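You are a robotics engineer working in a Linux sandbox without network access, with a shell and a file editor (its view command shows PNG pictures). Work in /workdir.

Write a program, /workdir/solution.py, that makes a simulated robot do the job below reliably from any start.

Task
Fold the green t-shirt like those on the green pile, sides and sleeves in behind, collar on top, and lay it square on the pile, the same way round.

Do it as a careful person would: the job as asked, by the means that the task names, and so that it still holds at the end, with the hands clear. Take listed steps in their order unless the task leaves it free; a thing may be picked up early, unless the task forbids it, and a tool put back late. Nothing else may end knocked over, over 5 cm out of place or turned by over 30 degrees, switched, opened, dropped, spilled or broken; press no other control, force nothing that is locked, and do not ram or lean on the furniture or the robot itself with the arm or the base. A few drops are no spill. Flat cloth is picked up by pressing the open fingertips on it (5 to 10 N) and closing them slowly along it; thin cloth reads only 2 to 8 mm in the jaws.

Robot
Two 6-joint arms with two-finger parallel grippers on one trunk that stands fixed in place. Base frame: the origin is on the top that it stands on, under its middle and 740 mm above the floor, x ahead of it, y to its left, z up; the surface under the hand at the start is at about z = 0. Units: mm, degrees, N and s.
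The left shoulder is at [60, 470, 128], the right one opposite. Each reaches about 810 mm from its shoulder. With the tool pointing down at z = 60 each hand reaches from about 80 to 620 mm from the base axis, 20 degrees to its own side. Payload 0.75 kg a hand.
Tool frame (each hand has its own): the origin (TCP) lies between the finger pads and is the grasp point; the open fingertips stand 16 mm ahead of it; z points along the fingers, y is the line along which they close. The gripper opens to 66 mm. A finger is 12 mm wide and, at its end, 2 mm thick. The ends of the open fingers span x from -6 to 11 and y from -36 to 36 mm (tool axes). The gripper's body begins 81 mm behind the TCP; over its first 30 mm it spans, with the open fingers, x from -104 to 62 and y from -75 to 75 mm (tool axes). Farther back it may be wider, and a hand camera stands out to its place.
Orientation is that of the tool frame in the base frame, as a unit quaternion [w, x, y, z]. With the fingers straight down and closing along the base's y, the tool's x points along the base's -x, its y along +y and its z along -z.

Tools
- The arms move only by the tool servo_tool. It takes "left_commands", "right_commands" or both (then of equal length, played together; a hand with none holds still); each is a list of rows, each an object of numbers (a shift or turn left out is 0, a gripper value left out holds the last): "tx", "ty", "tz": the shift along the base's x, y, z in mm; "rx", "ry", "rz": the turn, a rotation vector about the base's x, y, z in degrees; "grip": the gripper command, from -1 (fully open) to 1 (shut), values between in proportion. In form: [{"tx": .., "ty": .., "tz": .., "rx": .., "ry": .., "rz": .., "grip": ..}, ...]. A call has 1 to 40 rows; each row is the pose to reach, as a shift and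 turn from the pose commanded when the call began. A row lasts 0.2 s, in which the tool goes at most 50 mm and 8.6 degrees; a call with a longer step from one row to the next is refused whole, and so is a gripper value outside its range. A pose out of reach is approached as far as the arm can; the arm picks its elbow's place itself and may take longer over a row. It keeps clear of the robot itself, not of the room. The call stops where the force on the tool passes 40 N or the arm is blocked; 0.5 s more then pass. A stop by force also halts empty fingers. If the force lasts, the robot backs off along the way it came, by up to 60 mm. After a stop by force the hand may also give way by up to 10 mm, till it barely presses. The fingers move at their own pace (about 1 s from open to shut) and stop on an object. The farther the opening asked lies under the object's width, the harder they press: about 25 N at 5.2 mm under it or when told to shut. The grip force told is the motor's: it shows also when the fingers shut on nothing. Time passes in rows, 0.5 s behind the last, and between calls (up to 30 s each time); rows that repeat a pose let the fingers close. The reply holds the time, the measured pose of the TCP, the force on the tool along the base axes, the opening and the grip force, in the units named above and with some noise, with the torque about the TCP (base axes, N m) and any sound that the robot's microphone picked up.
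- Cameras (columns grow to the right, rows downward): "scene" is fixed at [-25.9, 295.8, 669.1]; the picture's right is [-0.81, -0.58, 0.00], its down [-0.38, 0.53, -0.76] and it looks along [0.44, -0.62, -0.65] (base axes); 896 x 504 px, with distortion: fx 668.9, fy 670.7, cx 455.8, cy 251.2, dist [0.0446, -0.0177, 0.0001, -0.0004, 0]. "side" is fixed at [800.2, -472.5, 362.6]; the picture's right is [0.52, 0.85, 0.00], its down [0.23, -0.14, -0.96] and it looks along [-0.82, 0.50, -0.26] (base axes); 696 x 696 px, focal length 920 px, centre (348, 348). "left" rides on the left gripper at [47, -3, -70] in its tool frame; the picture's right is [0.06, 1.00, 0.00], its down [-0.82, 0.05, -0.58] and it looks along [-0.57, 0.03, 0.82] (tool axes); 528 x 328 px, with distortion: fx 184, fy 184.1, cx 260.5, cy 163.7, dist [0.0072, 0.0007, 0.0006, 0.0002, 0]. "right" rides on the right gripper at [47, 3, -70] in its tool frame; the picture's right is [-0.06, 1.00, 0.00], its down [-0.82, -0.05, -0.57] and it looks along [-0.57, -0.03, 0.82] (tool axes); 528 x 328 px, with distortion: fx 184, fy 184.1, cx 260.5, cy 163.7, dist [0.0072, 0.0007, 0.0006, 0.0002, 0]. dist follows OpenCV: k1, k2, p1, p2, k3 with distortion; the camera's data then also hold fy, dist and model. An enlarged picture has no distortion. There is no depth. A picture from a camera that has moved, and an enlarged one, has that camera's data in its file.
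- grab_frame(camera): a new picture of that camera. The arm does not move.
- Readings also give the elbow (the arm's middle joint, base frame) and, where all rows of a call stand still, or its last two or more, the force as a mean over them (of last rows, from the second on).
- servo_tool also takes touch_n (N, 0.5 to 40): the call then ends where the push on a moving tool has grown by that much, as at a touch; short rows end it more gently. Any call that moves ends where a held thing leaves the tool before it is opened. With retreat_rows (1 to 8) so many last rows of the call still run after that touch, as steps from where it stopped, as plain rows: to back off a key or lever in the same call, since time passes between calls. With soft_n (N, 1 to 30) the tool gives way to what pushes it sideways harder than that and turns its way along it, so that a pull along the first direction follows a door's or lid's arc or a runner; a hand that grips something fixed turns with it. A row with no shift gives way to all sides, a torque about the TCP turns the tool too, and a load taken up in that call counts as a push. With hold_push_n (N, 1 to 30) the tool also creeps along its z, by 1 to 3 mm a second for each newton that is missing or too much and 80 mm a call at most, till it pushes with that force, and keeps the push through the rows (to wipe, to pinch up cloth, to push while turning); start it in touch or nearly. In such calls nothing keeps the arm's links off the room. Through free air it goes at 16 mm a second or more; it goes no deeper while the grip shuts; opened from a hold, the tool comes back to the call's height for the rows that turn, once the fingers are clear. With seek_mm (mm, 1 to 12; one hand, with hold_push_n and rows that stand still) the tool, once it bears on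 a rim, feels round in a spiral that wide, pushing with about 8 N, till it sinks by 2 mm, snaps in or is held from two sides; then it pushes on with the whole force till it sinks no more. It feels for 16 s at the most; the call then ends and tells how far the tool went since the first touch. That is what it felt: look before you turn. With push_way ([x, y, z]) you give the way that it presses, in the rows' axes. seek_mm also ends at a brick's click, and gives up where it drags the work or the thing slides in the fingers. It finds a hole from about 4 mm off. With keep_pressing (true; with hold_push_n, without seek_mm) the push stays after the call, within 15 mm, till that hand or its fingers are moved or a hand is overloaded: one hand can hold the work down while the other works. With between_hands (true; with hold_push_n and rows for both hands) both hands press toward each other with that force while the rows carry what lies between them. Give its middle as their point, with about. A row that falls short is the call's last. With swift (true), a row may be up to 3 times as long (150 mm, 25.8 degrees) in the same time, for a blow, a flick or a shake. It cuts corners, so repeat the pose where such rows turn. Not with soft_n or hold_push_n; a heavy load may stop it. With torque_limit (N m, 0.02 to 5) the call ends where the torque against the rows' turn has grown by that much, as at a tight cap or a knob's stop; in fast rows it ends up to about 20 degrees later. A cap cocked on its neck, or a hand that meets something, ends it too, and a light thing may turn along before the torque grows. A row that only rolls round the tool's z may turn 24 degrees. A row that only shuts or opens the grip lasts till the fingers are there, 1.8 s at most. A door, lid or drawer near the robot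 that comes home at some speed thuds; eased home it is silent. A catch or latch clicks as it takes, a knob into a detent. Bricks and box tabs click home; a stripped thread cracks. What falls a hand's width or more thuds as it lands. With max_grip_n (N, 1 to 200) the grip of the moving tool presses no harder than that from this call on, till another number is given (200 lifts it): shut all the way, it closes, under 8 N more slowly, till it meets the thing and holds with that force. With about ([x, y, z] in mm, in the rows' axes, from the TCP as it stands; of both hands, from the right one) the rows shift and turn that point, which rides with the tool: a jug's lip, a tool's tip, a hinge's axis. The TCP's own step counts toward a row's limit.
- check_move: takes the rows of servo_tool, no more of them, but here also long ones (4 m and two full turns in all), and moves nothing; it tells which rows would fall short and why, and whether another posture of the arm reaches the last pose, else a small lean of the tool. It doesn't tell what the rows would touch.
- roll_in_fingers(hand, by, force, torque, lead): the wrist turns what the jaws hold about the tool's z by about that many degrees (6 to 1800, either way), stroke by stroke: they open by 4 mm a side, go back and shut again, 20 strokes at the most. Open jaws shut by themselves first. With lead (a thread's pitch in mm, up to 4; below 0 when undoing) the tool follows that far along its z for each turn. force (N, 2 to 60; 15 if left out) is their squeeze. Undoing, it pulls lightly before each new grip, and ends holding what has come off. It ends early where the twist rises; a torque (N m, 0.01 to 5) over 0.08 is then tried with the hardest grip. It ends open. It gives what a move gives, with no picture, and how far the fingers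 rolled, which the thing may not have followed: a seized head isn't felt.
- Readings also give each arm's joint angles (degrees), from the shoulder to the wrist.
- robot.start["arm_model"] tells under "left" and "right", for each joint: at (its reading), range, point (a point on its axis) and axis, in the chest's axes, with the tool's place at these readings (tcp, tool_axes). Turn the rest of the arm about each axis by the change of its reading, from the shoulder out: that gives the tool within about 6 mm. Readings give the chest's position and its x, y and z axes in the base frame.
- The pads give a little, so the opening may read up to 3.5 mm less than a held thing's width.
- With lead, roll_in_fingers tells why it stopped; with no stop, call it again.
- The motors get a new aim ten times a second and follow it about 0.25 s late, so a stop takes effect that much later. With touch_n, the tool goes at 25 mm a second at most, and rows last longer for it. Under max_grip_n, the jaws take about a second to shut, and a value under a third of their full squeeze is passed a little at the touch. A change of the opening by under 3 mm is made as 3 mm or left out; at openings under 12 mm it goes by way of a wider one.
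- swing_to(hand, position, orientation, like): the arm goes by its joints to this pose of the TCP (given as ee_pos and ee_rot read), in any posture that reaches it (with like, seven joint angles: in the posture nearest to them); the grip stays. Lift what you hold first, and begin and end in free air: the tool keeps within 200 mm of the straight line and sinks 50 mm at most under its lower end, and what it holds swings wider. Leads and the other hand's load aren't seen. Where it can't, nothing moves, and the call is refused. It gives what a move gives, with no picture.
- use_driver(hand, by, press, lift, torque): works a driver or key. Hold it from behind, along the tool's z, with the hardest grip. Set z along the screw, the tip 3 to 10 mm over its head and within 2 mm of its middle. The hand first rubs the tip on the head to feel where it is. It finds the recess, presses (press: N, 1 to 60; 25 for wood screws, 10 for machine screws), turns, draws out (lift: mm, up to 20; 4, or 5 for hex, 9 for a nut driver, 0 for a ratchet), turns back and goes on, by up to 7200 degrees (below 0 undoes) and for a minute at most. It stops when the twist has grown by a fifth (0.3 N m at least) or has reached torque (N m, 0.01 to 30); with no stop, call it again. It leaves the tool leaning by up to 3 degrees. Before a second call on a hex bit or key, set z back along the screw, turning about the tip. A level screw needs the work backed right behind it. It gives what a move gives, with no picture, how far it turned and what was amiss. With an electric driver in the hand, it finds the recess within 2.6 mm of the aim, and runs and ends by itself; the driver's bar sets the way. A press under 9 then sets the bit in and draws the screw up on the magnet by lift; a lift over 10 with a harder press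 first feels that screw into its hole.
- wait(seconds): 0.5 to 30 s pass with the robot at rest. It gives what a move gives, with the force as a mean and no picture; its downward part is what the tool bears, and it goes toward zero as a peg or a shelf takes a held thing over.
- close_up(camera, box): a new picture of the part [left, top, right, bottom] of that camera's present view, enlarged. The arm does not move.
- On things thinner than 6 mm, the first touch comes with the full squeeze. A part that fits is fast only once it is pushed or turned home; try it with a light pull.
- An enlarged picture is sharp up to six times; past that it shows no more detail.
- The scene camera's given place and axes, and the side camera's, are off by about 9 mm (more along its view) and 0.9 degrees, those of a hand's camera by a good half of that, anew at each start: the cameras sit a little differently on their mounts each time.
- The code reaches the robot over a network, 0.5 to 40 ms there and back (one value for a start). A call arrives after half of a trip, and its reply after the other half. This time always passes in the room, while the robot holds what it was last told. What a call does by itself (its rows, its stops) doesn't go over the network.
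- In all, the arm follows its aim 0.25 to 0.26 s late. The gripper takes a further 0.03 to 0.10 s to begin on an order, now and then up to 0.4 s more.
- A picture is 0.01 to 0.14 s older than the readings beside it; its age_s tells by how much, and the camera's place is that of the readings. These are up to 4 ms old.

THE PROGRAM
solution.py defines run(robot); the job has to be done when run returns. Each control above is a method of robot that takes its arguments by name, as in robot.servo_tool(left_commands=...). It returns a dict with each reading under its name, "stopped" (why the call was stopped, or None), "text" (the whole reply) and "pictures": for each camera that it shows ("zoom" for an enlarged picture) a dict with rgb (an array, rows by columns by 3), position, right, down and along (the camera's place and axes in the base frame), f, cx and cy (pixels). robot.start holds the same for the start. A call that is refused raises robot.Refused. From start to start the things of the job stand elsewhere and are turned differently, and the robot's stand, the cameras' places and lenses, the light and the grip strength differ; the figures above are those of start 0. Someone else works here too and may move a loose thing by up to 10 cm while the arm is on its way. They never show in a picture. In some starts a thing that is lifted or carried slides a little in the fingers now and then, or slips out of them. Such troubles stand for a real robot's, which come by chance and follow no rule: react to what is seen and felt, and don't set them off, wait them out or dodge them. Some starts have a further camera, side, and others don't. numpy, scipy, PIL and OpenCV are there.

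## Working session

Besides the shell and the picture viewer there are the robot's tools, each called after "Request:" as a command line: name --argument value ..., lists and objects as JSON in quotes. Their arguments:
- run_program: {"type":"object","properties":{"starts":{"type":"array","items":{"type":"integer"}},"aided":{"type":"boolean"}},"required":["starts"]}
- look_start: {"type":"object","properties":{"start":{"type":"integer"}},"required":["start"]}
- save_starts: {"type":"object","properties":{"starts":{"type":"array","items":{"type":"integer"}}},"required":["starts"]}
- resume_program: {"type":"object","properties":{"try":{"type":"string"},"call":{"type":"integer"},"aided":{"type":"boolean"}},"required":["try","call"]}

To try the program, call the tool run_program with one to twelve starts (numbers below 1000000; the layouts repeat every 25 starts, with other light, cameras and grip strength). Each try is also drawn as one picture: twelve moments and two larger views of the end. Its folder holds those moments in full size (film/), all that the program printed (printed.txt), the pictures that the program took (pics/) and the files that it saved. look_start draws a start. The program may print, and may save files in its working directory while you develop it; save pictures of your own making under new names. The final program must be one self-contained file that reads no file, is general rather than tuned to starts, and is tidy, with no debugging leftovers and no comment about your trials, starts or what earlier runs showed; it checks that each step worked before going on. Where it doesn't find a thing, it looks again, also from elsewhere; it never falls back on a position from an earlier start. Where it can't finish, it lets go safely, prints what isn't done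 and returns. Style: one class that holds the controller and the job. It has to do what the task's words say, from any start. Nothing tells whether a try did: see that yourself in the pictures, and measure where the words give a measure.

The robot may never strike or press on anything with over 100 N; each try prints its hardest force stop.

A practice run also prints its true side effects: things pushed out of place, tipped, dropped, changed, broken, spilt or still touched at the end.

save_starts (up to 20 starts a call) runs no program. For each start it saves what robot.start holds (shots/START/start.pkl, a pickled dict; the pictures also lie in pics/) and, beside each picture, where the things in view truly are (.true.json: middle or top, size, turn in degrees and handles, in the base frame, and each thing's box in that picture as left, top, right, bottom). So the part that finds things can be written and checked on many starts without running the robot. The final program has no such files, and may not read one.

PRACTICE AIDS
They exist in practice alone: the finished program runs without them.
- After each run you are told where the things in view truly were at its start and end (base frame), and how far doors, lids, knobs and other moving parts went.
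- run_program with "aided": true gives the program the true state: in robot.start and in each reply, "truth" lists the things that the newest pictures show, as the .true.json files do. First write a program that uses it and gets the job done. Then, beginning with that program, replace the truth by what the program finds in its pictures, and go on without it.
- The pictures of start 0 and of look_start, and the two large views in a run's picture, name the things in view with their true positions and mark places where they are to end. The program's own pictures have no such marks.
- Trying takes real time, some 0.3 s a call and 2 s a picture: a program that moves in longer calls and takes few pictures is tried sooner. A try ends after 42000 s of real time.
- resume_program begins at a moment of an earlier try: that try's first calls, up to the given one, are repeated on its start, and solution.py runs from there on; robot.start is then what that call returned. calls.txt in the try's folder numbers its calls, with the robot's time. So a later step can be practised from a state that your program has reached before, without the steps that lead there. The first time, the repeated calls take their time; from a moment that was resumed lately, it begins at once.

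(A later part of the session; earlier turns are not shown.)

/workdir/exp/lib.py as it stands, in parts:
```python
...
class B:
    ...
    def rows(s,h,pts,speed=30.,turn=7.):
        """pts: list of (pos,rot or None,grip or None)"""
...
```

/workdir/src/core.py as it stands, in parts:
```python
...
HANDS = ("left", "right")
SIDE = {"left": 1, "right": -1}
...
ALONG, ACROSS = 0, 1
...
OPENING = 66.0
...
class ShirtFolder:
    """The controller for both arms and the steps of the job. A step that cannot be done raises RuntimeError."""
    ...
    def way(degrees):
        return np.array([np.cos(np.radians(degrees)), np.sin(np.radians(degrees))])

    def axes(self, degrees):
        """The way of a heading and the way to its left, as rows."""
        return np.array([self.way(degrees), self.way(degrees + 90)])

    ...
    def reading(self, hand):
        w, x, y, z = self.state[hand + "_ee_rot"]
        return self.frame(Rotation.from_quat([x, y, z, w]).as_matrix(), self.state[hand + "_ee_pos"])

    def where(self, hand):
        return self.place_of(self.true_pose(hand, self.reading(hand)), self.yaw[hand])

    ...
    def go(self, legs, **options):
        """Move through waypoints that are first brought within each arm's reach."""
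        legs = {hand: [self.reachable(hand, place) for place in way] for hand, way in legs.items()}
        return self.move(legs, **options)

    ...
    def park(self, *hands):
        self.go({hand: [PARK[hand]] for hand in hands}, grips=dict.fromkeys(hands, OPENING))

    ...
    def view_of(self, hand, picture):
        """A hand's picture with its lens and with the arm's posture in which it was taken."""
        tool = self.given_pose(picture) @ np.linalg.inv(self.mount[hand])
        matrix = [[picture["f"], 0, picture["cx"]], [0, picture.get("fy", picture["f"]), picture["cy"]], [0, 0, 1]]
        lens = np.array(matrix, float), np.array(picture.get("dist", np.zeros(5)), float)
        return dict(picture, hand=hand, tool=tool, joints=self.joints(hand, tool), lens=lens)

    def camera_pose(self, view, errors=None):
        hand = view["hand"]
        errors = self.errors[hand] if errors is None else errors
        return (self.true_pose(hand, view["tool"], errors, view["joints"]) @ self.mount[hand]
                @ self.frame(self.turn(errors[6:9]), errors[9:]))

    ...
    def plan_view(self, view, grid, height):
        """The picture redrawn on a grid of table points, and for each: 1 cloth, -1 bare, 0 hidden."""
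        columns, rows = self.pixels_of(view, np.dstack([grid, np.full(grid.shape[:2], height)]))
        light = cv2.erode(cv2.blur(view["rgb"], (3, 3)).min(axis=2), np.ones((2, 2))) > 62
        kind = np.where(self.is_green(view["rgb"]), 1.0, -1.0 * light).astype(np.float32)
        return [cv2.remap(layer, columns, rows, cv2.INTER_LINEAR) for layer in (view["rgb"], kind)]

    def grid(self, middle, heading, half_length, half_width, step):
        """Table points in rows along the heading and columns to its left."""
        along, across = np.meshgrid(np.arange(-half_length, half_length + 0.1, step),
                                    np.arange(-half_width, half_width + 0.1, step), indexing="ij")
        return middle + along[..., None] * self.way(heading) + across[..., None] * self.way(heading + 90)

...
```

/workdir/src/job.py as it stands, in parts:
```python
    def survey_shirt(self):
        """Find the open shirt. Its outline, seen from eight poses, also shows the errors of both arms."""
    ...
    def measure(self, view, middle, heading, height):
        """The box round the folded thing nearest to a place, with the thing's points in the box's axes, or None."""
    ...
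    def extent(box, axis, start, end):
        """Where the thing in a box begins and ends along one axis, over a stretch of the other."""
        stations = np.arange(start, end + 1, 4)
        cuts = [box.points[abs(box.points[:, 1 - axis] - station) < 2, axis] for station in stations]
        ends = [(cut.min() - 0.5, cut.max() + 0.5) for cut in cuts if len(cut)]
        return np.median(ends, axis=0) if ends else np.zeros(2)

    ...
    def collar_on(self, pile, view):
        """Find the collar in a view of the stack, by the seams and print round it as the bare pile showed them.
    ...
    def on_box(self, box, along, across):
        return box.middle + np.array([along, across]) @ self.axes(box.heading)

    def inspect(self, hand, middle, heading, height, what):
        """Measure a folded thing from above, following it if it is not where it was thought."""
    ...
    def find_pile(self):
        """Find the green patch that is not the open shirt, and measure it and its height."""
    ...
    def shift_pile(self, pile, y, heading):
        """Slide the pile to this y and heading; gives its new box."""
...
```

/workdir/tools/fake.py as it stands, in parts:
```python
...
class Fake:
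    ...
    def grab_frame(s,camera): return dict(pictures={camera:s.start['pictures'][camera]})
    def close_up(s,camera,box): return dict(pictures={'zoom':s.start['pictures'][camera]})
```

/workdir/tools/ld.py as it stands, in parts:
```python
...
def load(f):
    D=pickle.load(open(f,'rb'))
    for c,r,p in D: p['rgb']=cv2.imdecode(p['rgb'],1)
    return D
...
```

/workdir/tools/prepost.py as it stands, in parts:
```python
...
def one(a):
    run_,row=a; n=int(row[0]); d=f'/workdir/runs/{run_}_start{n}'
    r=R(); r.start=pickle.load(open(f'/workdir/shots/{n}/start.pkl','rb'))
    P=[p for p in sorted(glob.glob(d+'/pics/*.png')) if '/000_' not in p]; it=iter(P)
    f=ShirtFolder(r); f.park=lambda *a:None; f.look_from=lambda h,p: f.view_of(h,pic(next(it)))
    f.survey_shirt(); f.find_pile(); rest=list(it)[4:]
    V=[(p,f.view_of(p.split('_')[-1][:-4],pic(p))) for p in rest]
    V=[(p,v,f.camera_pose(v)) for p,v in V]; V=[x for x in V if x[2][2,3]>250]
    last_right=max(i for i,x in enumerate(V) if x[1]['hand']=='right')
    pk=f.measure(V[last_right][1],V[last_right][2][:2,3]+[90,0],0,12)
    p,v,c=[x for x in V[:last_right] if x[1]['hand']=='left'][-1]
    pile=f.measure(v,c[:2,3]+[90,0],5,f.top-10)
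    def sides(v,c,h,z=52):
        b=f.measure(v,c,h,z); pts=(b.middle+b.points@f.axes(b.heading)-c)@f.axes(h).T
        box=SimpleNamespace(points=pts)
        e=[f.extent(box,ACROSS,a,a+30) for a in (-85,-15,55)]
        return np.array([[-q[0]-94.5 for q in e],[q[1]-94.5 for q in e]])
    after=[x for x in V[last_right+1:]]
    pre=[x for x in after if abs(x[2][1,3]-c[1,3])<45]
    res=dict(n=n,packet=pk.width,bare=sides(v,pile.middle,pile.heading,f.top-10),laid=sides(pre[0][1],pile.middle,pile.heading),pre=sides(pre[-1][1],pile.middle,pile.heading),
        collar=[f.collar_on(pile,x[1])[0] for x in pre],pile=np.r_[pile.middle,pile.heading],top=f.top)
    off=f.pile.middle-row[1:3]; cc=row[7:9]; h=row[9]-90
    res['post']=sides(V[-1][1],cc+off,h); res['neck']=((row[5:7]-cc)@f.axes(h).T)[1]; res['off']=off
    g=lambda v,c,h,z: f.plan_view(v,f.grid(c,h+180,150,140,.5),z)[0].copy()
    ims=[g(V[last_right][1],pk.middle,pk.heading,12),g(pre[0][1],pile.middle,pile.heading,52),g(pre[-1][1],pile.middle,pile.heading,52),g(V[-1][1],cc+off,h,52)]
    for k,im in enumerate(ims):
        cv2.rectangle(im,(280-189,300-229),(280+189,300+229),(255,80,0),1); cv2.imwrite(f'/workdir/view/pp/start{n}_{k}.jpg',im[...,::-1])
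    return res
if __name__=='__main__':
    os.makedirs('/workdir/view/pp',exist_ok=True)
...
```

View /workdir/view/m3.jpg

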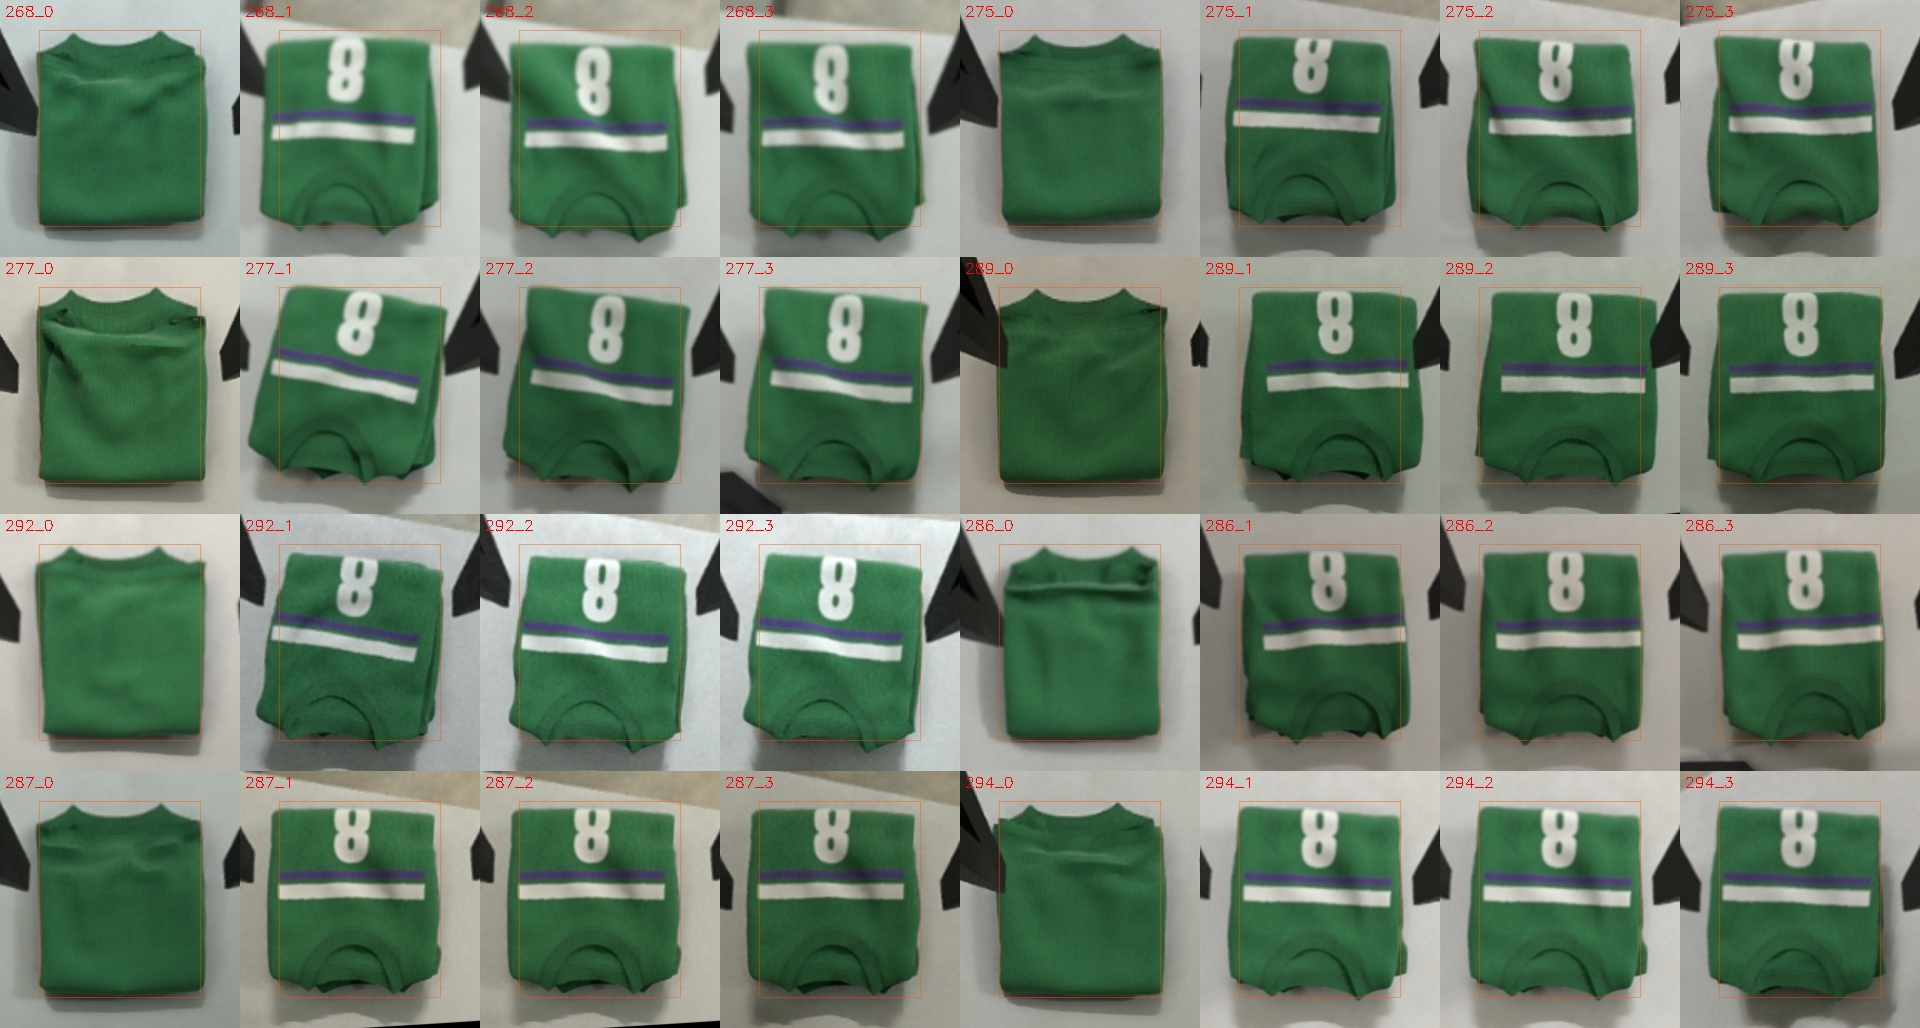

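```bash
cd /workdir && cat src/wrap.py exp/snap.py exp/res.py exp/res2.py exp/res3.py; cut -c1-300 exp/states.py; grep -n "grab_frame" runs/074_start292/calls.txt | tail -8
```

```text
import time, pickle, traceback
KEYS=[[349.7, 44.3, 202.4, 337.1, -355.2, 282.4], [287.6, -1.8, 202.2, 315.2, -275.2, 276.9], [287.0, 4.0, 202.8, 380.7, -318.0, 260.4], [350.3, 35.0, 202.0, 339.0, -306.9, 238.0], [286.9, 14.3, 203.2, 370.0, -401.0, 259.8], [287.0, 2.2, 202.9, 380.8, -380.4, 274.3], [350.4, 28.9, 202.4, 346.1, -355.7, 312.7], [287.1, 6.7, 202.7, 353.1, -309.9, 266.0], [286.8, -3.4, 202.6, 425.6, -399.9, 232.8], [349.1, 48.6, 202.5, 332.4, -253.4, 273.7], [287.7, -1.4, 202.6, 334.8, -330.4, 242.3], [347.8, 53.7, 202.5, 307.2, -284.1, 323.8], [287.2, -8.3, 202.3, 311.7, -341.6, 252.4], [287.0, -6.9, 202.1, 316.4, -330.4, 268.6], [350.2, 32.2, 202.4, 324.4, -264.7, 261.8], [349.9, 39.8, 202.7, 306.4, -285.2, 321.6], [348.6, 45.4, 202.4, 383.7, -422.2, 277.4], [346.9, 57.8, 202.8, 358.3, -397.4, 227.0], [286.7, -1.8, 201.9, 352.3, -291.8, 255.1], [351.3, 23.4, 202.6, 273.7, -225.4, 306.4], [347.6, 54.5, 202.7, 314.1, -276.2, 326.8], [348.3, 48.8, 202.8, 340.9, -353.2, 238.6], [287.3, 0.4, 202.2, 395.4, -436.1, 227.2], [350.6, 25.0, 202.3, 425.0, -426.7, 236.0], [287.1, 15.7, 202.8, 311.0, -280.0, 303.4]]
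def start_no(robot):
    import os,re
    m=re.search(r'start_?(\d+)',os.getcwd()); print('cwd',os.getcwd())
    if m: return int(m.group(1))
    k=[*robot.start['left_ee_pos'],*robot.start['right_ee_pos']]
    return int(np.argmin(np.linalg.norm(np.array(KEYS)-k,axis=1)))
class Dev(ShirtFolder):
    def __init__(s,robot):
        super().__init__(robot); s.t0=time.time(); s.f=open('log.txt','w'); s.k=0; s.aided='truth' in robot.start; s.views=[]
    def log(s,*a):
        with np.printoptions(precision=1,suppress=True,linewidth=200): print(*a,file=s.f,flush=True)
    def play(s,rows,grips=None,**o):
        ok=super().play(rows,grips,**o); L=s.state
        for h in rows:
            s.log(f"t={L['clock']:.1f} n={len(rows[h])}",h[0],'want',np.array(rows[h][-1]),'err',s.where(h)-rows[h][-1],'F',L[h+'_force'],'w',L[h+'_width'],L[h+'_finger_force'],'j',np.round(L[h+'_joint angles'][4:]).astype(int),(L['stopped'] or '')[:90])
        ex=[l for l in L['text'].split('\n') if not l.startswith(('clock','left_','right_','chest','stops so far','left joints','right joints'))]
        if ex: s.log('   TEXT',' | '.join(ex)[:300])
        return ok
    def look(s,hand):
        r=s.robot.grab_frame(camera=hand); s.truth=r.get('truth',[]); s.view=s.view_of(hand,r['pictures'][hand])
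        s.views.append((s.view,{h:e.copy() for h,e in s.errors.items()},s.truth)); return s.view
    def save(s,name,im): s.k+=1; cv2.imwrite(f'v{s.k:02d}_{name}.jpg',im[...,::-1])
    def zoom(s,name,h,box=(180,50,348,190)): s.save(name+'_zoom',s.robot.close_up(camera=h,box=list(box))['pictures']['zoom']['rgb'])
    def shot(s,name,*cams):
        for c in cams:
            if c in s.robot.start['pictures']: r=s.robot.grab_frame(camera=c); s.save(f'{name}_{c}',r['pictures'][c]['rgb']); s.truth=r.get('truth',[])
    def piles(s): return sorted([t for t in s.truth if t['name'].startswith('folded')],key=lambda t:-t['centre'][2])
    def tell(s,name):
        for t in s.truth:
            if t['name']=='green t-shirt':
                s.log('  TRUTH',name,t['own_corners'],t['neck'],t['top_z'])
                if name in('on','sm','pat','end') and s.piles():
                    p=s.piles()[0]; f=lambda q:np.round((np.array(q)[...,:2]-p['centre'][:2])@s.axes(p['yaw']-90).T)
                    s.log('  REL',name,' '.join(f'{a:.0f},{b:.0f}' for a,b in f(t['corners'])),'mid',f(t['centre']),'neck',f(t['neck']),t['neck'][2],'top',t['top_z'],'low',f(s.piles()[-1]['centre']))
        if name in('pile','end'): s.log('  PILE',name,[(t['centre'][:2],t['yaw']-90) for t in s.piles()])
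    def plan(s,name,mid,heading,z,hl,hw,ref=None):
        im=s.plan_view(s.view,s.grid(np.array(mid,float),heading+180,hl,hw,1.),z)[0].copy()
        if ref: cv2.rectangle(im,(int(hw-ref[1]/2),int(hl-ref[0]/2)),(int(hw+ref[1]/2),int(hl+ref[0]/2)),(255,80,0),1)
        s.save(name+'_top',im)
    stage=None
    def inspect(s,hand,middle,heading,height,what):
        b=super().inspect(hand,middle,heading,height,what)
        name=s.stage if what!='pile' or height>(s.top or 99) else 'pile'
        s.log('BOX',name,b.middle,round(b.heading,1),'L',round(b.length,1),'W',round(b.width,1),'fill',round(len(b.points)*4/b.length/b.width,3),'collar',round(s.collar_lead(b),1),'top',s.top)
        P=s.piles() if what=='pile' else []
        m,a=(P[0]['centre'][:2],P[0]['yaw']-90) if P else (b.middle,b.heading)
        s.plan(name,m,a,height,150,140,(229,189)); s.tell(name)
        if name in('sm','pat'): s.shot(name,'side')
        return b
    def overlook(s,hand):
        v=super().overlook(hand); name=s.stage
        s.log('OVER',name,s.shirt[:3],v['matched']); s.tell(name)
        if name in('L','R'): s.plan(name,s.shirt[:2],s.shirt[2],7,260,290 if name=='L' else 150)
        s.stage='again'
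        return v
    def swing_over(s,hand,*a):
        s.log('SWING',hand,np.array(a)); super().swing_over(hand,*a); s.stage=hand[0].upper()
    def carry_hem(s,b,least):
        s.log('STRIP',b.middle,round(b.heading,1),'L',round(b.length,1),'W',np.array([np.ptp(s.extent(b,1,a,a+8)) for a in range(-185,200,64)]))
        s.stage='H'; return super().carry_hem(b,least)
    def turn_round(s): s.stage='S'; super().turn_round(); s.stage='S2'
    def top_of(s,b): t=super().top_of(b); s.log('TOP',t); return t
    def smooth(s,*a,**k): super().smooth(*a,**k); s.stage='sm'
    def push_pile(s,*a):
        if s.stage in('sm','pat'): s.stage='end'
        return super().push_pile(*a)
    def survey_shirt(s):
        super().survey_shirt(); s.log('shirt',s.shirt,[v[0].get('matched') for v in s.views])
    def trial(s):
        try: s.work()
        except Exception: s.log(traceback.format_exc()); print(traceback.format_exc()[-300:])
        pickle.dump(s.views,open('views.pkl','wb'))
class V(Dev):
    def snap(s,name):
        r=s.robot.grab_frame(camera='scene'); s.truth=r.get('truth',[]); s.save(f'{name}_scene',r['pictures']['scene']['rgb'])
        if name in('on','sm1'): s.shot(name,'side')
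        S=[t for t in s.truth if t['name']=='green t-shirt']
        if s.piles(): s.P=s.piles()[0]
        if S:
            t=S[0]; p=s.P; f=lambda q:np.round(np.c_[(np.array(q,ndmin=2)[:,:2]-p['centre'][:2])@s.axes(p['yaw']-90).T,np.array(q,ndmin=2)[:,2]])
            g=lambda q:' '.join(f'{a:.0f},{b:.0f},{c:.0f}' for a,b,c in f(q))
            s.log('  SNAP',name,'| corners',g(t['corners']),'| own',g(t['own_corners']),'| mid',g(t['centre']),'| neck',g(t['neck']),'| top',t['top_z'],'| pile',p['centre'][:2],p['yaw']-90,'| hands',g([s.where(h)[:3] for h in HANDS]))
    def lay_on(s,pile):
        s.P=s.piles()[0]; s.laying=True; super().lay_on(pile); s.laying=False; s.snap('on'); s.n=0
    laying=False
    def carry(s,steps,speed):
        if s.laying and len(steps)==5:
            ok=super().carry(steps,speed); s.snap('laid'); return ok
        ok=super().carry(steps,speed)
        if s.laying and len(steps)==4: s.snap('hang')
        return ok
    def smooth(s,*a,**k):
        super().smooth(*a,**k); s.n+=1; s.snap(f'sm{s.n}')
class Res(V):
    def __init__(s,robot,n):
        S=STATES[n]; s.robot=robot; s.state=robot.start; s.t0=time.time(); s.f=open('log.txt','w'); s.k=0; s.views=[]; s.truth=[]
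        s.links={h:(np.array(S['links'][h][0]),*S['links'][h][1:]) for h in HANDS}
        s.mount={h:np.array(S['mount'][h]) for h in HANDS}; s.errors={h:np.array(S['errors'][h]) for h in HANDS}
        s.aim={h:s.reading(h) for h in HANDS}; s.yaw={'left':-150.,'right':150.}; s.taken={}
        B=lambda d: SimpleNamespace(**{k:np.array(v) if k=='middle' else v for k,v in d.items()})
        s.pile,s.home,s.at,s.packet=B(S['own']),B(S['home']),B(S['pile']),B(S['packet']); s.top=S['top']; s.n=0
    def shot(s,name,*cams):
        for c in cams:
            try: r=s.robot.grab_frame(camera=c); s.save(f'{name}_{c}',r['pictures'][c]['rgb']); s.truth=r.get('truth',[])
            except Exception as e: pass
    def near(s,name,cam):
        r=s.robot.grab_frame(camera=cam); p=r['pictures'][cam]
        q=np.r_[s.on_box(s.at,-60,0),s.top+15]-p['position']; z=q@p['along']
        x,y=p['cx']+p['f']*(q@p['right'])/z,p['cy']+p['f']*(q@p['down'])/z; w=p['f']*170/z
        H,W=p['rgb'].shape[:2]; box=[int(max(0,x-w)),int(max(0,y-.8*w)),int(min(W,x+w)),int(min(H,y+.7*w))]
        s.save(f'{name}_{cam}',s.robot.close_up(camera=cam,box=box)['pictures']['zoom']['rgb'])
    def snap(s,name):
        for c in('scene','side'):
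            try: s.near(name,c)
            except Exception as e: s.log('no',c,str(e)[:80])
        r=s.robot.grab_frame(camera='scene'); s.truth=r.get('truth',[])
        S=[t for t in s.truth if t['name']=='green t-shirt']; p=s.at
        if S:
            t=S[0]; f=lambda q:np.round(np.c_[(np.array(q,ndmin=2)[:,:2]-p.middle)@s.axes(p.heading).T,np.array(q,ndmin=2)[:,2]])
            g=lambda q:' '.join(f'{a:.0f},{b:.0f},{c:.0f}' for a,b,c in f(q))
            s.log('  SNAP',name,'| corners',g(t['corners']),'| own',g(t['own_corners']),'| mid',g(t['centre']),'| neck',g(t['neck']),'| top',t['top_z'],'| hands',g([s.where(h)[:3] for h in HANDS]))
    def release(s):
        path = (0, 0), (3, 4), (8, 8), (20, 12), (40, 16), (55, 34), (60, 70)
        left = s.way(s.at.heading + 90)
        s.go({hand: [s.aimed(hand) + np.r_[side * out * left, up, 0, 0, 0] for out, up in path]
                 for hand, side in SIDE.items()}, grips=dict.fromkeys(HANDS, [12, 24, 36]), free=False)
    def tips(f,view,pile,height):
        grid=f.grid(f.on_box(pile,-pile.length/2+20,0),pile.heading,60,90,1.0)
        cloth=f.plan_view(view,grid,height)[1]>0
        edge=np.where(cloth.any(axis=0),cloth.argmax(axis=0),len(cloth)).astype(float)
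        edge=cv2.GaussianBlur(edge[None],(0,0),1.5)[0]; y=np.arange(-90,91)
        return np.array([y[s*y>10][edge[s*y>10].argmin()] for s in(-1,1)])
    def check(s):
        s.go({"right": [[300, -150, 200, 90, 0, 10]]})
        s.stage='sm'; w=s.inspect("left", s.at.middle, s.at.heading, s.top + 14, "pile")
        t=s.tips(w.view,s.at,s.top+14); s.log('TIPS',t); return t
    def stroke(self, pile, along, strokes, deep=0):
        def both(k, above, moving=False, more=0):
            return {hand: [np.r_[self.on_box(pile, along, SIDE[hand] * ((ends[k] if k is not None else 100)+more)),
                                 self.top + STROKE - deep + above + moving * SAG[hand],
                                 pile.heading - 90 * SIDE[hand], -SIDE[hand] * 35 * self.way(pile.heading + 90)]]
                    for hand, ends in strokes.items()}
        self.go(both(None, 90, moving=True), grips=dict.fromkeys(strokes, 24))
        self.go(both(0, 40))
        for _ in range(2):
            self.go(both(0, 0), speed=12)
        self.go(both(1, 0, moving=True), speed=8)
        self.go(both(1, 85, moving=True, more=6))
class Res2(Res):
    def __init__(s,robot):
        n=min(STATES,key=lambda n:abs(STATES[n]['clock']-robot.start['clock'])+np.linalg.norm(np.array(STATES[n]['cam'])-robot.start['pictures']['left']['position']))
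        super().__init__(robot,n); s.log('START',n); s.narrowest=STATES[n]['narrow']; s.at.view=s.view_of('left',robot.start['pictures']['left'])
        s.yaw={'left':s.at.heading,'right':20.}; s.film={}; s.N=n; s.stage='S2'
    def piles(s): return []
    def lay_on(s,pile):
        s.laying=True; ShirtFolder.lay_on(s,pile); s.laying=False; s.snap('on'); s.n=0
    def save(s,name,im):
        if name.endswith(('_scene','_side','_top')):
            im=cv2.resize(im,(360,300) if not name.endswith('_top') else (280,300),interpolation=cv2.INTER_AREA); im=cv2.copyMakeBorder(im,0,0,0,360-im.shape[1],0)
            cv2.putText(im,f'{s.N} {name}',(4,16),0,.55,(255,0,0),2); s.film.setdefault(name.split('_')[-1],[]).append(im)
            W=max(map(len,s.film.values())); cv2.imwrite('strip.jpg',np.vstack([np.hstack(r+[np.zeros((300,360,3),np.uint8)]*(W-len(r))) for r in s.film.values()])[...,::-1])
    def shot(s,*a): pass
    def near(s,name,cam):
        r=s.robot.grab_frame(camera=cam); p=r['pictures'][cam]
        q=(np.r_[s.on_box(s.at,120,0),s.top+190] if name=='hang' else np.r_[s.on_box(s.at,-60,0),s.top+20])-p['position']; z=q@p['along']
        x,y=p['cx']+p['f']*(q@p['right'])/z,p['cy']+p['f']*(q@p['down'])/z; w=p['f']*140/z
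        H,W=p['rgb'].shape[:2]; box=[int(max(0,x-w)),int(max(0,y-.83*w)),int(min(W,x+w)),int(min(H,y+.83*w))]
        s.save(f'{name}_{cam}',s.robot.close_up(camera=cam,box=box)['pictures']['zoom']['rgb'])
    def final(s):
        s.go({"right": [[300, -150, 200, 90, 0, 10]]}); s.stage='sm'
        return s.inspect("left", s.at.middle, s.at.heading, s.top + 14, "pile")
class Res3(Res2):
    def __init__(s,robot):
        here=(np.array(robot.start['left_ee_pos'][:2])+robot.start['right_ee_pos'][:2])/2
        n=min(STATES,key=lambda n:30*abs(STATES[n]['clock2']-robot.start['clock'])+abs(STATES[n]['pile']['middle'][0]-60-here[0]))
        Res.__init__(s,robot,n); s.log('START',n); s.film={}; s.N=n; s.stage='sm'
        s.at.view=pickle.load(open('/workdir/view/tips2.pkl','rb'))[n]['before']
    def snap(s,name,zoom=True):
        if zoom:
            try: s.near(name,'side')
            except Exception as e: pass
        r=s.robot.grab_frame(camera='scene'); s.truth=r.get('truth',[])
        S=[t for t in s.truth if t['name']=='green t-shirt']; p=s.at
        if S:
            t=S[0]; f=lambda q:np.round(np.c_[(np.array(q,ndmin=2)[:,:2]-p.middle)@s.axes(p.heading).T,np.array(q,ndmin=2)[:,2]])
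            g=lambda q:' '.join(f'{a:.0f},{b:.0f},{c:.0f}' for a,b,c in f(q))
            s.log('  SNAP',name,'| corners',g(t['corners']),'| mid',g(t['centre']),'| neck',g(t['neck']),'| top',t['top_z'])
    def tell(s,name): pass
    def plan(s,name,mid,heading,z,hl,hw,ref=None): super().plan(name,s.at.middle,s.at.heading,z,hl,hw,ref)
    def collar_on(s,pile,view):
        c=super().collar_on(pile,view); s.log('MEAS off %.0f shadow %d'%c); return c
    def smooth(s,pile,along,a,b):
        s.log('MEAS stroke',along,np.round(a),np.round(b)); ShirtFolder.smooth(s,pile,along,a,b); s.n+=1; s.snap(f'sm{s.n}',False)
STATES={249: {'links': {'left': [[60.0, 470.2, 128.0], 305.8360018048889, 300.05602810141977, 199.76461148061236], 'right': [[60.0, -469.8, 128.0], 305.84213248014083, 300.02796536323075, 199.7384790169386]}, 'mount': {'left': [[0.05906254988867501, -0.8165176354286301, -0.5742913600557518, 47.78834
99:99 149.6 s grab_frame
109:109 164.3 s grab_frame
112:112 167.5 s grab_frame
115:115 170.7 s grab_frame
116:116 170.8 s grab_frame
140:140 213.0 s grab_frame
151:151 230.0 s grab_frame
163:163 249.2 s grab_frame
```

```bash
cd /workdir && cat > tools/state3.py <<'EOF'
# usage: state3.py RUN:START ... : controller states at the first look after the lay (practice only)
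import sys,glob,json,pickle,os,numpy as np,cv2
from multiprocessing import Pool
exec(open('/workdir/src/final_074.py').read())
class R: pass
def pic(p):
    d=json.load(open(p[:-4]+'.json')); d['rgb']=cv2.imread(p)[...,::-1].copy(); return d
def one(arg):
    run_,n=arg.split(':'); n=int(n); d=f'/workdir/runs/{run_}_start{n}'
    r=R(); r.start=pickle.load(open(f'/workdir/shots/{n}/start.pkl','rb'))
    P=[p for p in sorted(glob.glob(d+'/pics/*.png')) if '/000_' not in p]; it=iter(P)
    G=[l.split() for l in open(d+'/calls.txt') if 'grab_frame' in l]; assert len(G)==len(P)
    f=ShirtFolder(r); f.park=lambda *a:None; f.look_from=lambda h,p: f.view_of(h,pic(next(it)))
    f.survey_shirt(); f.find_pile(); rest=list(it)
    V=[(p,f.view_of(h,pic(p))) for p in rest for h in HANDS if h in p]; V=[(p,v,f.camera_pose(v)[2,3]) for p,v in V]
    high=[(p,v,z) for p,v,z in V if z>250]
    last=max(i for i,(p,v,z) in enumerate(high) if 'right' in p)
    k=last-1; j=k
    while 'left' in high[j-1][0]: j-=1
    box=lambda v,z: f.measure(v,f.camera_pose(v)[:2,3]+[90,0],0,z)
    home,pile,pk=box(high[j][1],f.top-10),box(high[k][1],f.top-10),box(high[last][1],12)
    g=G[P.index(high[last+1][0])]
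    print(arg,'call',g[0],'clock',g[1],'pile',pile.middle.round(),pile.heading,'side' in r.start['pictures'])
    return n,dict(links=f.links,mount=f.mount,errors=f.errors,top=f.top,own=f.pile,home=home,pile=pile,packet=pk,clock=float(g[1]),call=int(g[0]),cam=np.array(high[last+1][1]['position']))
if __name__=='__main__':
    with Pool(2) as p: S=dict(p.map(one,sys.argv[1:]))
    pickle.dump(S,open('/workdir/view/states3.pkl','wb'))
EOF
OMP_NUM_THREADS=1 OPENBLAS_NUM_THREADS=1 python3 tools/state3.py 070:268 070:265 072:275 072:277 072:278 072:284 072:276 074:286 074:287 074:289 074:292 074:294
cat > exp/res4.py <<'EOF'

import pickle
class Res4(ShirtFolder):
    def __init__(s,robot):
        A=pickle.load(open('/workdir/view/states3.pkl','rb'))
        n=min(A,key=lambda n:np.linalg.norm(A[n]['cam']-robot.start['pictures']['left']['position'])); S=A[n]
        s.N=n; s.robot=robot; s.state=robot.start; s.links,s.mount,s.errors,s.top=S['links'],S['mount'],S['errors'],S['top']
        s.pile,s.home,s.at,s.packet=S['own'],S['home'],S['pile'],S['packet']; s.taken={}
        s.aim={h:s.reading(h) for h in HANDS}; s.yaw={'left':s.at.heading,'right':90.}; s.film=[]; s.side=[]; s.f=open('log.txt','w')
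        s.note('laid',s.view_of('left',robot.start['pictures']['left']),s.at)
    def log(s,*a):
        with np.printoptions(precision=1,suppress=True,linewidth=200): print(*a,file=s.f,flush=True)
    def play(s,rows,grips=None,**o):
        ok=super().play(rows,grips,**o); L=s.state
        for h in rows:
            w=s.where(h); s.log(f"t={L['clock']:.1f} n={len(rows[h])}",h[0],'on pile',(w[:2]-s.at.middle)@s.axes(s.at.heading).T,'want',np.array(rows[h][-1]),'err',w-rows[h][-1],'F',L[h+'_force'],(L['stopped'] or '')[:90])
        return ok
    def near(s,name,box):
        try:
            p=s.robot.grab_frame(camera='side')['pictures']['side']; cam='side'
        except Exception:
            p=s.robot.grab_frame(camera='scene')['pictures']['scene']; cam='scene'
        q=np.r_[box.middle,s.top+10]-p['position']; z=q@p['along']
        x,y=p['cx']+p['f']*(q@p['right'])/z,p['cy']+p['f']*(q@p['down'])/z; w=p['f']*170/z
        H,W=p['rgb'].shape[:2]; b=[int(max(0,x-w)),int(max(0,y-.7*w)),int(min(W,x+w)),int(min(H,y+.7*w))]
        try: im=cv2.resize(s.robot.close_up(camera=cam,box=b)['pictures']['zoom']['rgb'],(420,300),interpolation=cv2.INTER_AREA)
        except Exception: return
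        s.add(name,im)
    def add(s,name,im):
        cv2.putText(im,f'{s.N} {name}',(4,16),0,.55,(255,0,0),2); s.film.append(im); cv2.imwrite('strip.jpg',np.hstack(s.film)[...,::-1])
    def note(s,name,v,ref,truth=None):
        b=s.measure(v,ref.middle,ref.heading,52); pts=(b.middle+b.points@s.axes(b.heading)-ref.middle)@s.axes(ref.heading).T
        e=[s.extent(SimpleNamespace(points=pts),ACROSS,a,a+20) for a in (-80,-45,55)]
        print(s.N,name,'R',[round(-q[0]-94.5) for q in e],'L',[round(q[1]-94.5) for q in e],'box %.0fx%.0f %.1f'%(b.length,b.width,b.heading-ref.heading),*(['collar %.0f shadow %d'%s.collar_on(s.at,v)] if ref is s.at else []))
        im=s.plan_view(v,s.grid(ref.middle,ref.heading+180,149.5,140,1.),52)[0].copy(); cv2.rectangle(im,(45,35),(235,264),(255,80,0),1); s.add(name,im)
    def truth(s,name):
        T=s.robot.grab_frame(camera='left').get('truth',[]); P=sorted([t for t in T if t['name'].startswith('folded')],key=lambda t:-t['centre'][2]); S=[t for t in T if t['name']=='green t-shirt']
        if P and S:
            p,t=P[0],S[0]; f=lambda q:np.round((np.array(q)[...,:2]-p['centre'][:2])@s.axes(p['yaw']-90).T)
            print('    true',name,' '.join(f'{a:.0f},{b:.0f}' for a,b in f(t['corners'])),'mid',f(t['centre']),'neck',f(t['neck']),'top',t['top_z'],'pile',p['centre'],p['yaw']-90)
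    def check(s,name):
        s.go({"right": [[300, -150, 200, 90, 0, 10]]})
        w=s.inspect("left", s.at.middle, s.at.heading, s.top + 14, "pile"); s.note(name,w.view,s.at); s.truth(name); return w
    def back(s,whole):
        whole.heading=s.at.heading; s.park('right'); w=s.shift_pile(whole,s.home.middle[1],s.home.heading); s.note('back',w.view,w); s.truth('back'); s.near('back',w); s.park(*HANDS)
EOF
cat > exp/p1.py <<'EOF'
class X(Res4):
    def square_up(self, pile, along, gap=5, lean=18, z=24):
        def both(*steps):
            return {hand: [np.r_[self.on_box(pile, along, side * (pile.width / 2 + gap)), height,
                                 pile.heading - 90 * side, -side * lean * self.way(pile.heading + 90)] for gap,height in steps]
                    for hand, side in SIDE.items()}
        self.go(both((62,150),(62,z+30)), grips=dict.fromkeys(HANDS, OPENING))
        self.go(both((55,z)),speed=20)
        self.go(both((gap,z)), speed=10)
        self.near('pat',pile)
        self.go(both((35,z+10),(50,150)))
def run(robot):
    s=X(robot); s.truth('laid'); s.square_up(s.at,-35); w=s.check('pat'); s.back(w)
EOF
cat > tools/rbuild4.sh <<'EOF'
cd /workdir; cat src/core.py src/job.py exp/res4.py exp/$1.py > solution.py; python3 -c "compile(open('solution.py').read(),'s','exec')"
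EOF
bash tools/rbuild4.sh p1
```

```text
070:268 call 140 clock 217.1 pile [426. 145.] 9.5 True
070:265 call 143 clock 214.2 pile [278. 146.] 9.0 True
072:276 call 143 clock 217.5 pile [402. 146.] 10.0 True
074:286 call 140 clock 219.6 pile [316. 145.] 8.5 True
074:292 call 140 clock 213.0 pile [381. 154.] 9.0 True
074:294 call 143 clock 226.7 pile [310. 149.] 9.5 True
072:275 call 140 clock 210.6 pile [382. 144.] 10.0 True
072:277 call 140 clock 217.8 pile [246. 149.] 9.5 True
072:278 call 140 clock 220.4 pile [362. 144.] 8.0 True
072:284 call 143 clock 209.7 pile [261. 147.] 9.5 True
074:287 call 143 clock 213.9 pile [403. 145.] 9.5 True
074:289 call 140 clock 214.2 pile [319. 147.] 10.0 True
```

Request:
resume_program --try "072_start277" --call 140 --aided true

```text
start 277: the program ran to its end; ended at 252 s after 28 calls; force stops 0; side effects: none; picture: runs/076_start277/film.png
truly, at the start (base frame, mm): green t-shirt middle [279.0, -100.0, 2.0], its own corners (two of the hem, then the upper outer ends) [[510.0, 67.0, 2.0], [511.0, -266.0, 2.0], [164.0, -352.0, 3.0], [164.0, 153.0, 3.0]], the middle of its top edge [76.0, -100.0, 2.0], 100% lying open; folded green t-shirt middle [247.0, 269.0, 31.0], turned 85.0 degrees; folded green t-shirt middle [249.0, 282.0, 10.0], turned 83.0 degrees
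truly, at the end (base frame, mm): green t-shirt middle [255.0, 280.0, 53.0], its own corners (two of the hem, then the upper outer ends) [[166.0, 264.0, 50.0], [176.0, 374.0, 36.0], [211.0, 251.0, 51.0], [234.0, 323.0, 54.0]], the middle of its top edge [151.0, 321.0, 43.0], 29% lying open; folded green t-shirt middle [243.0, 270.0, 31.0], turned 86.0 degrees; folded green t-shirt middle [243.0, 276.0, 10.0], turned 84.0 degrees
277 laid R [-10, -10, 0] L [35, 32, 5] box 223x205 -7.5 collar 37 shadow 0
    true laid -67,131 -86,-75 94,-101 118,85 mid [12. 12.] neck [-95.  45.] top 71.0 pile [246.0, 140.0, 31.0] 9.0
277 pat R [-10, -10, 0] L [26, 32, 7] box 225x201 -8.0 collar 37 shadow 8
    true pat -66,128 -86,-74 94,-101 118,85 mid [12. 12.] neck [-94.  46.] top 71.0 pile [246.0, 140.0, 31.0] 9.0
277 back R [12, 6, 2] L [14, 12, -1] box 226x201 0.0
    true back -87,-75 93,-102 117,84 -67,127 mid [11. 11.] neck [-95.  44.] top 72.0 pile [243.0, 270.0, 31.0] -4.0
```

Request:
resume_program --try "074_start292" --call 140 --aided true

```text
start 292: the program ran to its end; ended at 247 s after 28 calls; force stops 0; side effects: none; picture: runs/077_start292/film.png
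truly, at the start (base frame, mm): green t-shirt middle [279.0, -100.0, 2.0], its own corners (two of the hem, then the upper outer ends) [[510.0, 67.0, 2.0], [510.0, -266.0, 2.0], [164.0, -352.0, 3.0], [164.0, 152.0, 3.0]], the middle of its top edge [76.0, -100.0, 2.0], 100% lying open; folded green t-shirt middle [360.0, 307.0, 31.0], turned 96.0 degrees; folded green t-shirt middle [358.0, 311.0, 10.0], turned 93.0 degrees
truly, at the end (base frame, mm): green t-shirt middle [364.0, 319.0, 53.0], its own corners (two of the hem, then the upper outer ends) [[261.0, 273.0, 47.0], [266.0, 370.0, 50.0], [333.0, 273.0, 50.0], [358.0, 363.0, 55.0]], the middle of its top edge [258.0, 331.0, 45.0], 28% lying open; folded green t-shirt middle [362.0, 310.0, 31.0], turned 93.0 degrees; folded green t-shirt middle [361.0, 309.0, 10.0], turned 93.0 degrees
292 laid R [-10, -6, -1] L [26, 18, -1] box 225x196 -8.0 collar 28 shadow 0
    true laid -83,120 -103,-78 89,-93 106,85 mid [1. 9.] neck [-104.   27.] top 74.0 pile [375.0, 155.0, 31.0] 9.0
292 pat R [-13, -9, -3] L [26, 20, 1] box 224x196 -8.0 collar 30 shadow 0
    true pat -91,111 -103,-77 89,-93 107,85 mid [2. 9.] neck [-103.   27.] top 74.0 pile [374.0, 157.0, 31.0] 8.0
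292 back R [5, 6, 0] L [4, 4, -2] box 226x195 0.0
    true back -103,-77 88,-93 108,84 -90,111 mid [2. 9.] neck [-103.   26.] top 75.0 pile [362.0, 310.0, 31.0] 3.0
```

Request:
resume_program --try "074_start289" --call 140 --aided true

```text
start 289: the program ran to its end; ended at 248 s after 28 calls; force stops 0; side effects: none; picture: runs/078_start289/film.png
truly, at the start (base frame, mm): green t-shirt middle [279.0, -100.0, 2.0], its own corners (two of the hem, then the upper outer ends) [[510.0, 67.0, 2.0], [510.0, -266.0, 2.0], [164.0, -352.0, 3.0], [164.0, 152.0, 3.0]], the middle of its top edge [76.0, -100.0, 2.0], 100% lying open; folded green t-shirt middle [314.0, 266.0, 31.0], turned 88.0 degrees; folded green t-shirt middle [316.0, 277.0, 10.0], turned 85.0 degrees
truly, at the end (base frame, mm): green t-shirt middle [326.0, 264.0, 52.0], its own corners (two of the hem, then the upper outer ends) [[228.0, 203.0, 47.0], [226.0, 320.0, 46.0], [307.0, 230.0, 47.0], [322.0, 292.0, 51.0]], the middle of its top edge [216.0, 258.0, 43.0], 29% lying open; folded green t-shirt middle [312.0, 276.0, 31.0], turned 89.0 degrees; folded green t-shirt middle [312.0, 269.0, 10.0], turned 86.0 degrees
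289 laid R [22, 24, 20] L [1, 0, -12] box 229x206 -2.0 collar -25 shadow 36
    true laid -82,98 -90,-109 108,-107 111,82 mid [ 13. -13.] neck [-97. -22.] top 73.0 pile [316.0, 142.0, 31.0] 9.0
289 pat R [14, 16, 16] L [6, 4, -10] box 230x202 -4.0 collar -20 shadow 80
    true pat -81,96 -92,-106 107,-108 111,80 mid [ 14. -13.] neck [-96. -22.] top 73.0 pile [316.0, 146.0, 31.0] 8.0
289 back R [10, 10, 2] L [6, 8, 0] box 232x201 0.0
    true back -92,-105 107,-106 113,82 -82,99 mid [ 14. -12.] neck [-96. -20.] top 73.0 pile [312.0, 276.0, 31.0] -1.0
```

Request:
resume_program --try "070_start268" --call 140 --aided true

```text
start 268: the program ran to its end; ended at 265 s after 38 calls; force stops 0; side effects: none; picture: runs/079_start268/film.png
truly, at the start (base frame, mm): green t-shirt middle [279.0, -100.0, 2.0], its own corners (two of the hem, then the upper outer ends) [[510.0, 67.0, 2.0], [510.0, -266.0, 2.0], [164.0, -352.0, 3.0], [164.0, 152.0, 3.0]], the middle of its top edge [76.0, -100.0, 2.0], 100% lying open; folded green t-shirt middle [400.0, 289.0, 31.0], turned 96.0 degrees; folded green t-shirt middle [398.0, 293.0, 10.0], turned 94.0 degrees
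truly, at the end (base frame, mm): green t-shirt middle [420.0, 306.0, 52.0], its own corners (two of the hem, then the upper outer ends) [[330.0, 247.0, 48.0], [315.0, 354.0, 43.0], [406.0, 267.0, 47.0], [418.0, 313.0, 56.0]], the middle of its top edge [305.0, 300.0, 43.0], 29% lying open; folded green t-shirt middle [414.0, 285.0, 31.0], turned 97.0 degrees; folded green t-shirt middle [407.0, 288.0, 10.0], turned 94.0 degrees
268 laid R [-7, -6, -14] L [23, 20, 22] box 231x200 1.5 collar 22 shadow 0
    true laid -94,116 -83,-87 104,-78 104,109 mid [ 8. 17.] neck [-107.   24.] top 72.0 pile [420.0, 145.0, 31.0] 9.0
268 pat R [-9, -8, -16] L [20, 20, 19] box 232x198 1.5 collar 24 shadow 0
    true pat -100,109 -83,-84 102,-77 105,110 mid [ 9. 20.] neck [-106.   27.] top 72.0 pile [424.0, 145.0, 31.0] 10.0
268 back R [5, 4, -1] L [6, 6, 4] box 232x197 1.0
    true back -98,111 -84,-82 102,-76 105,111 mid [ 9. 20.] neck [-106.   28.] top 72.0 pile [414.0, 285.0, 31.0] 7.0
```

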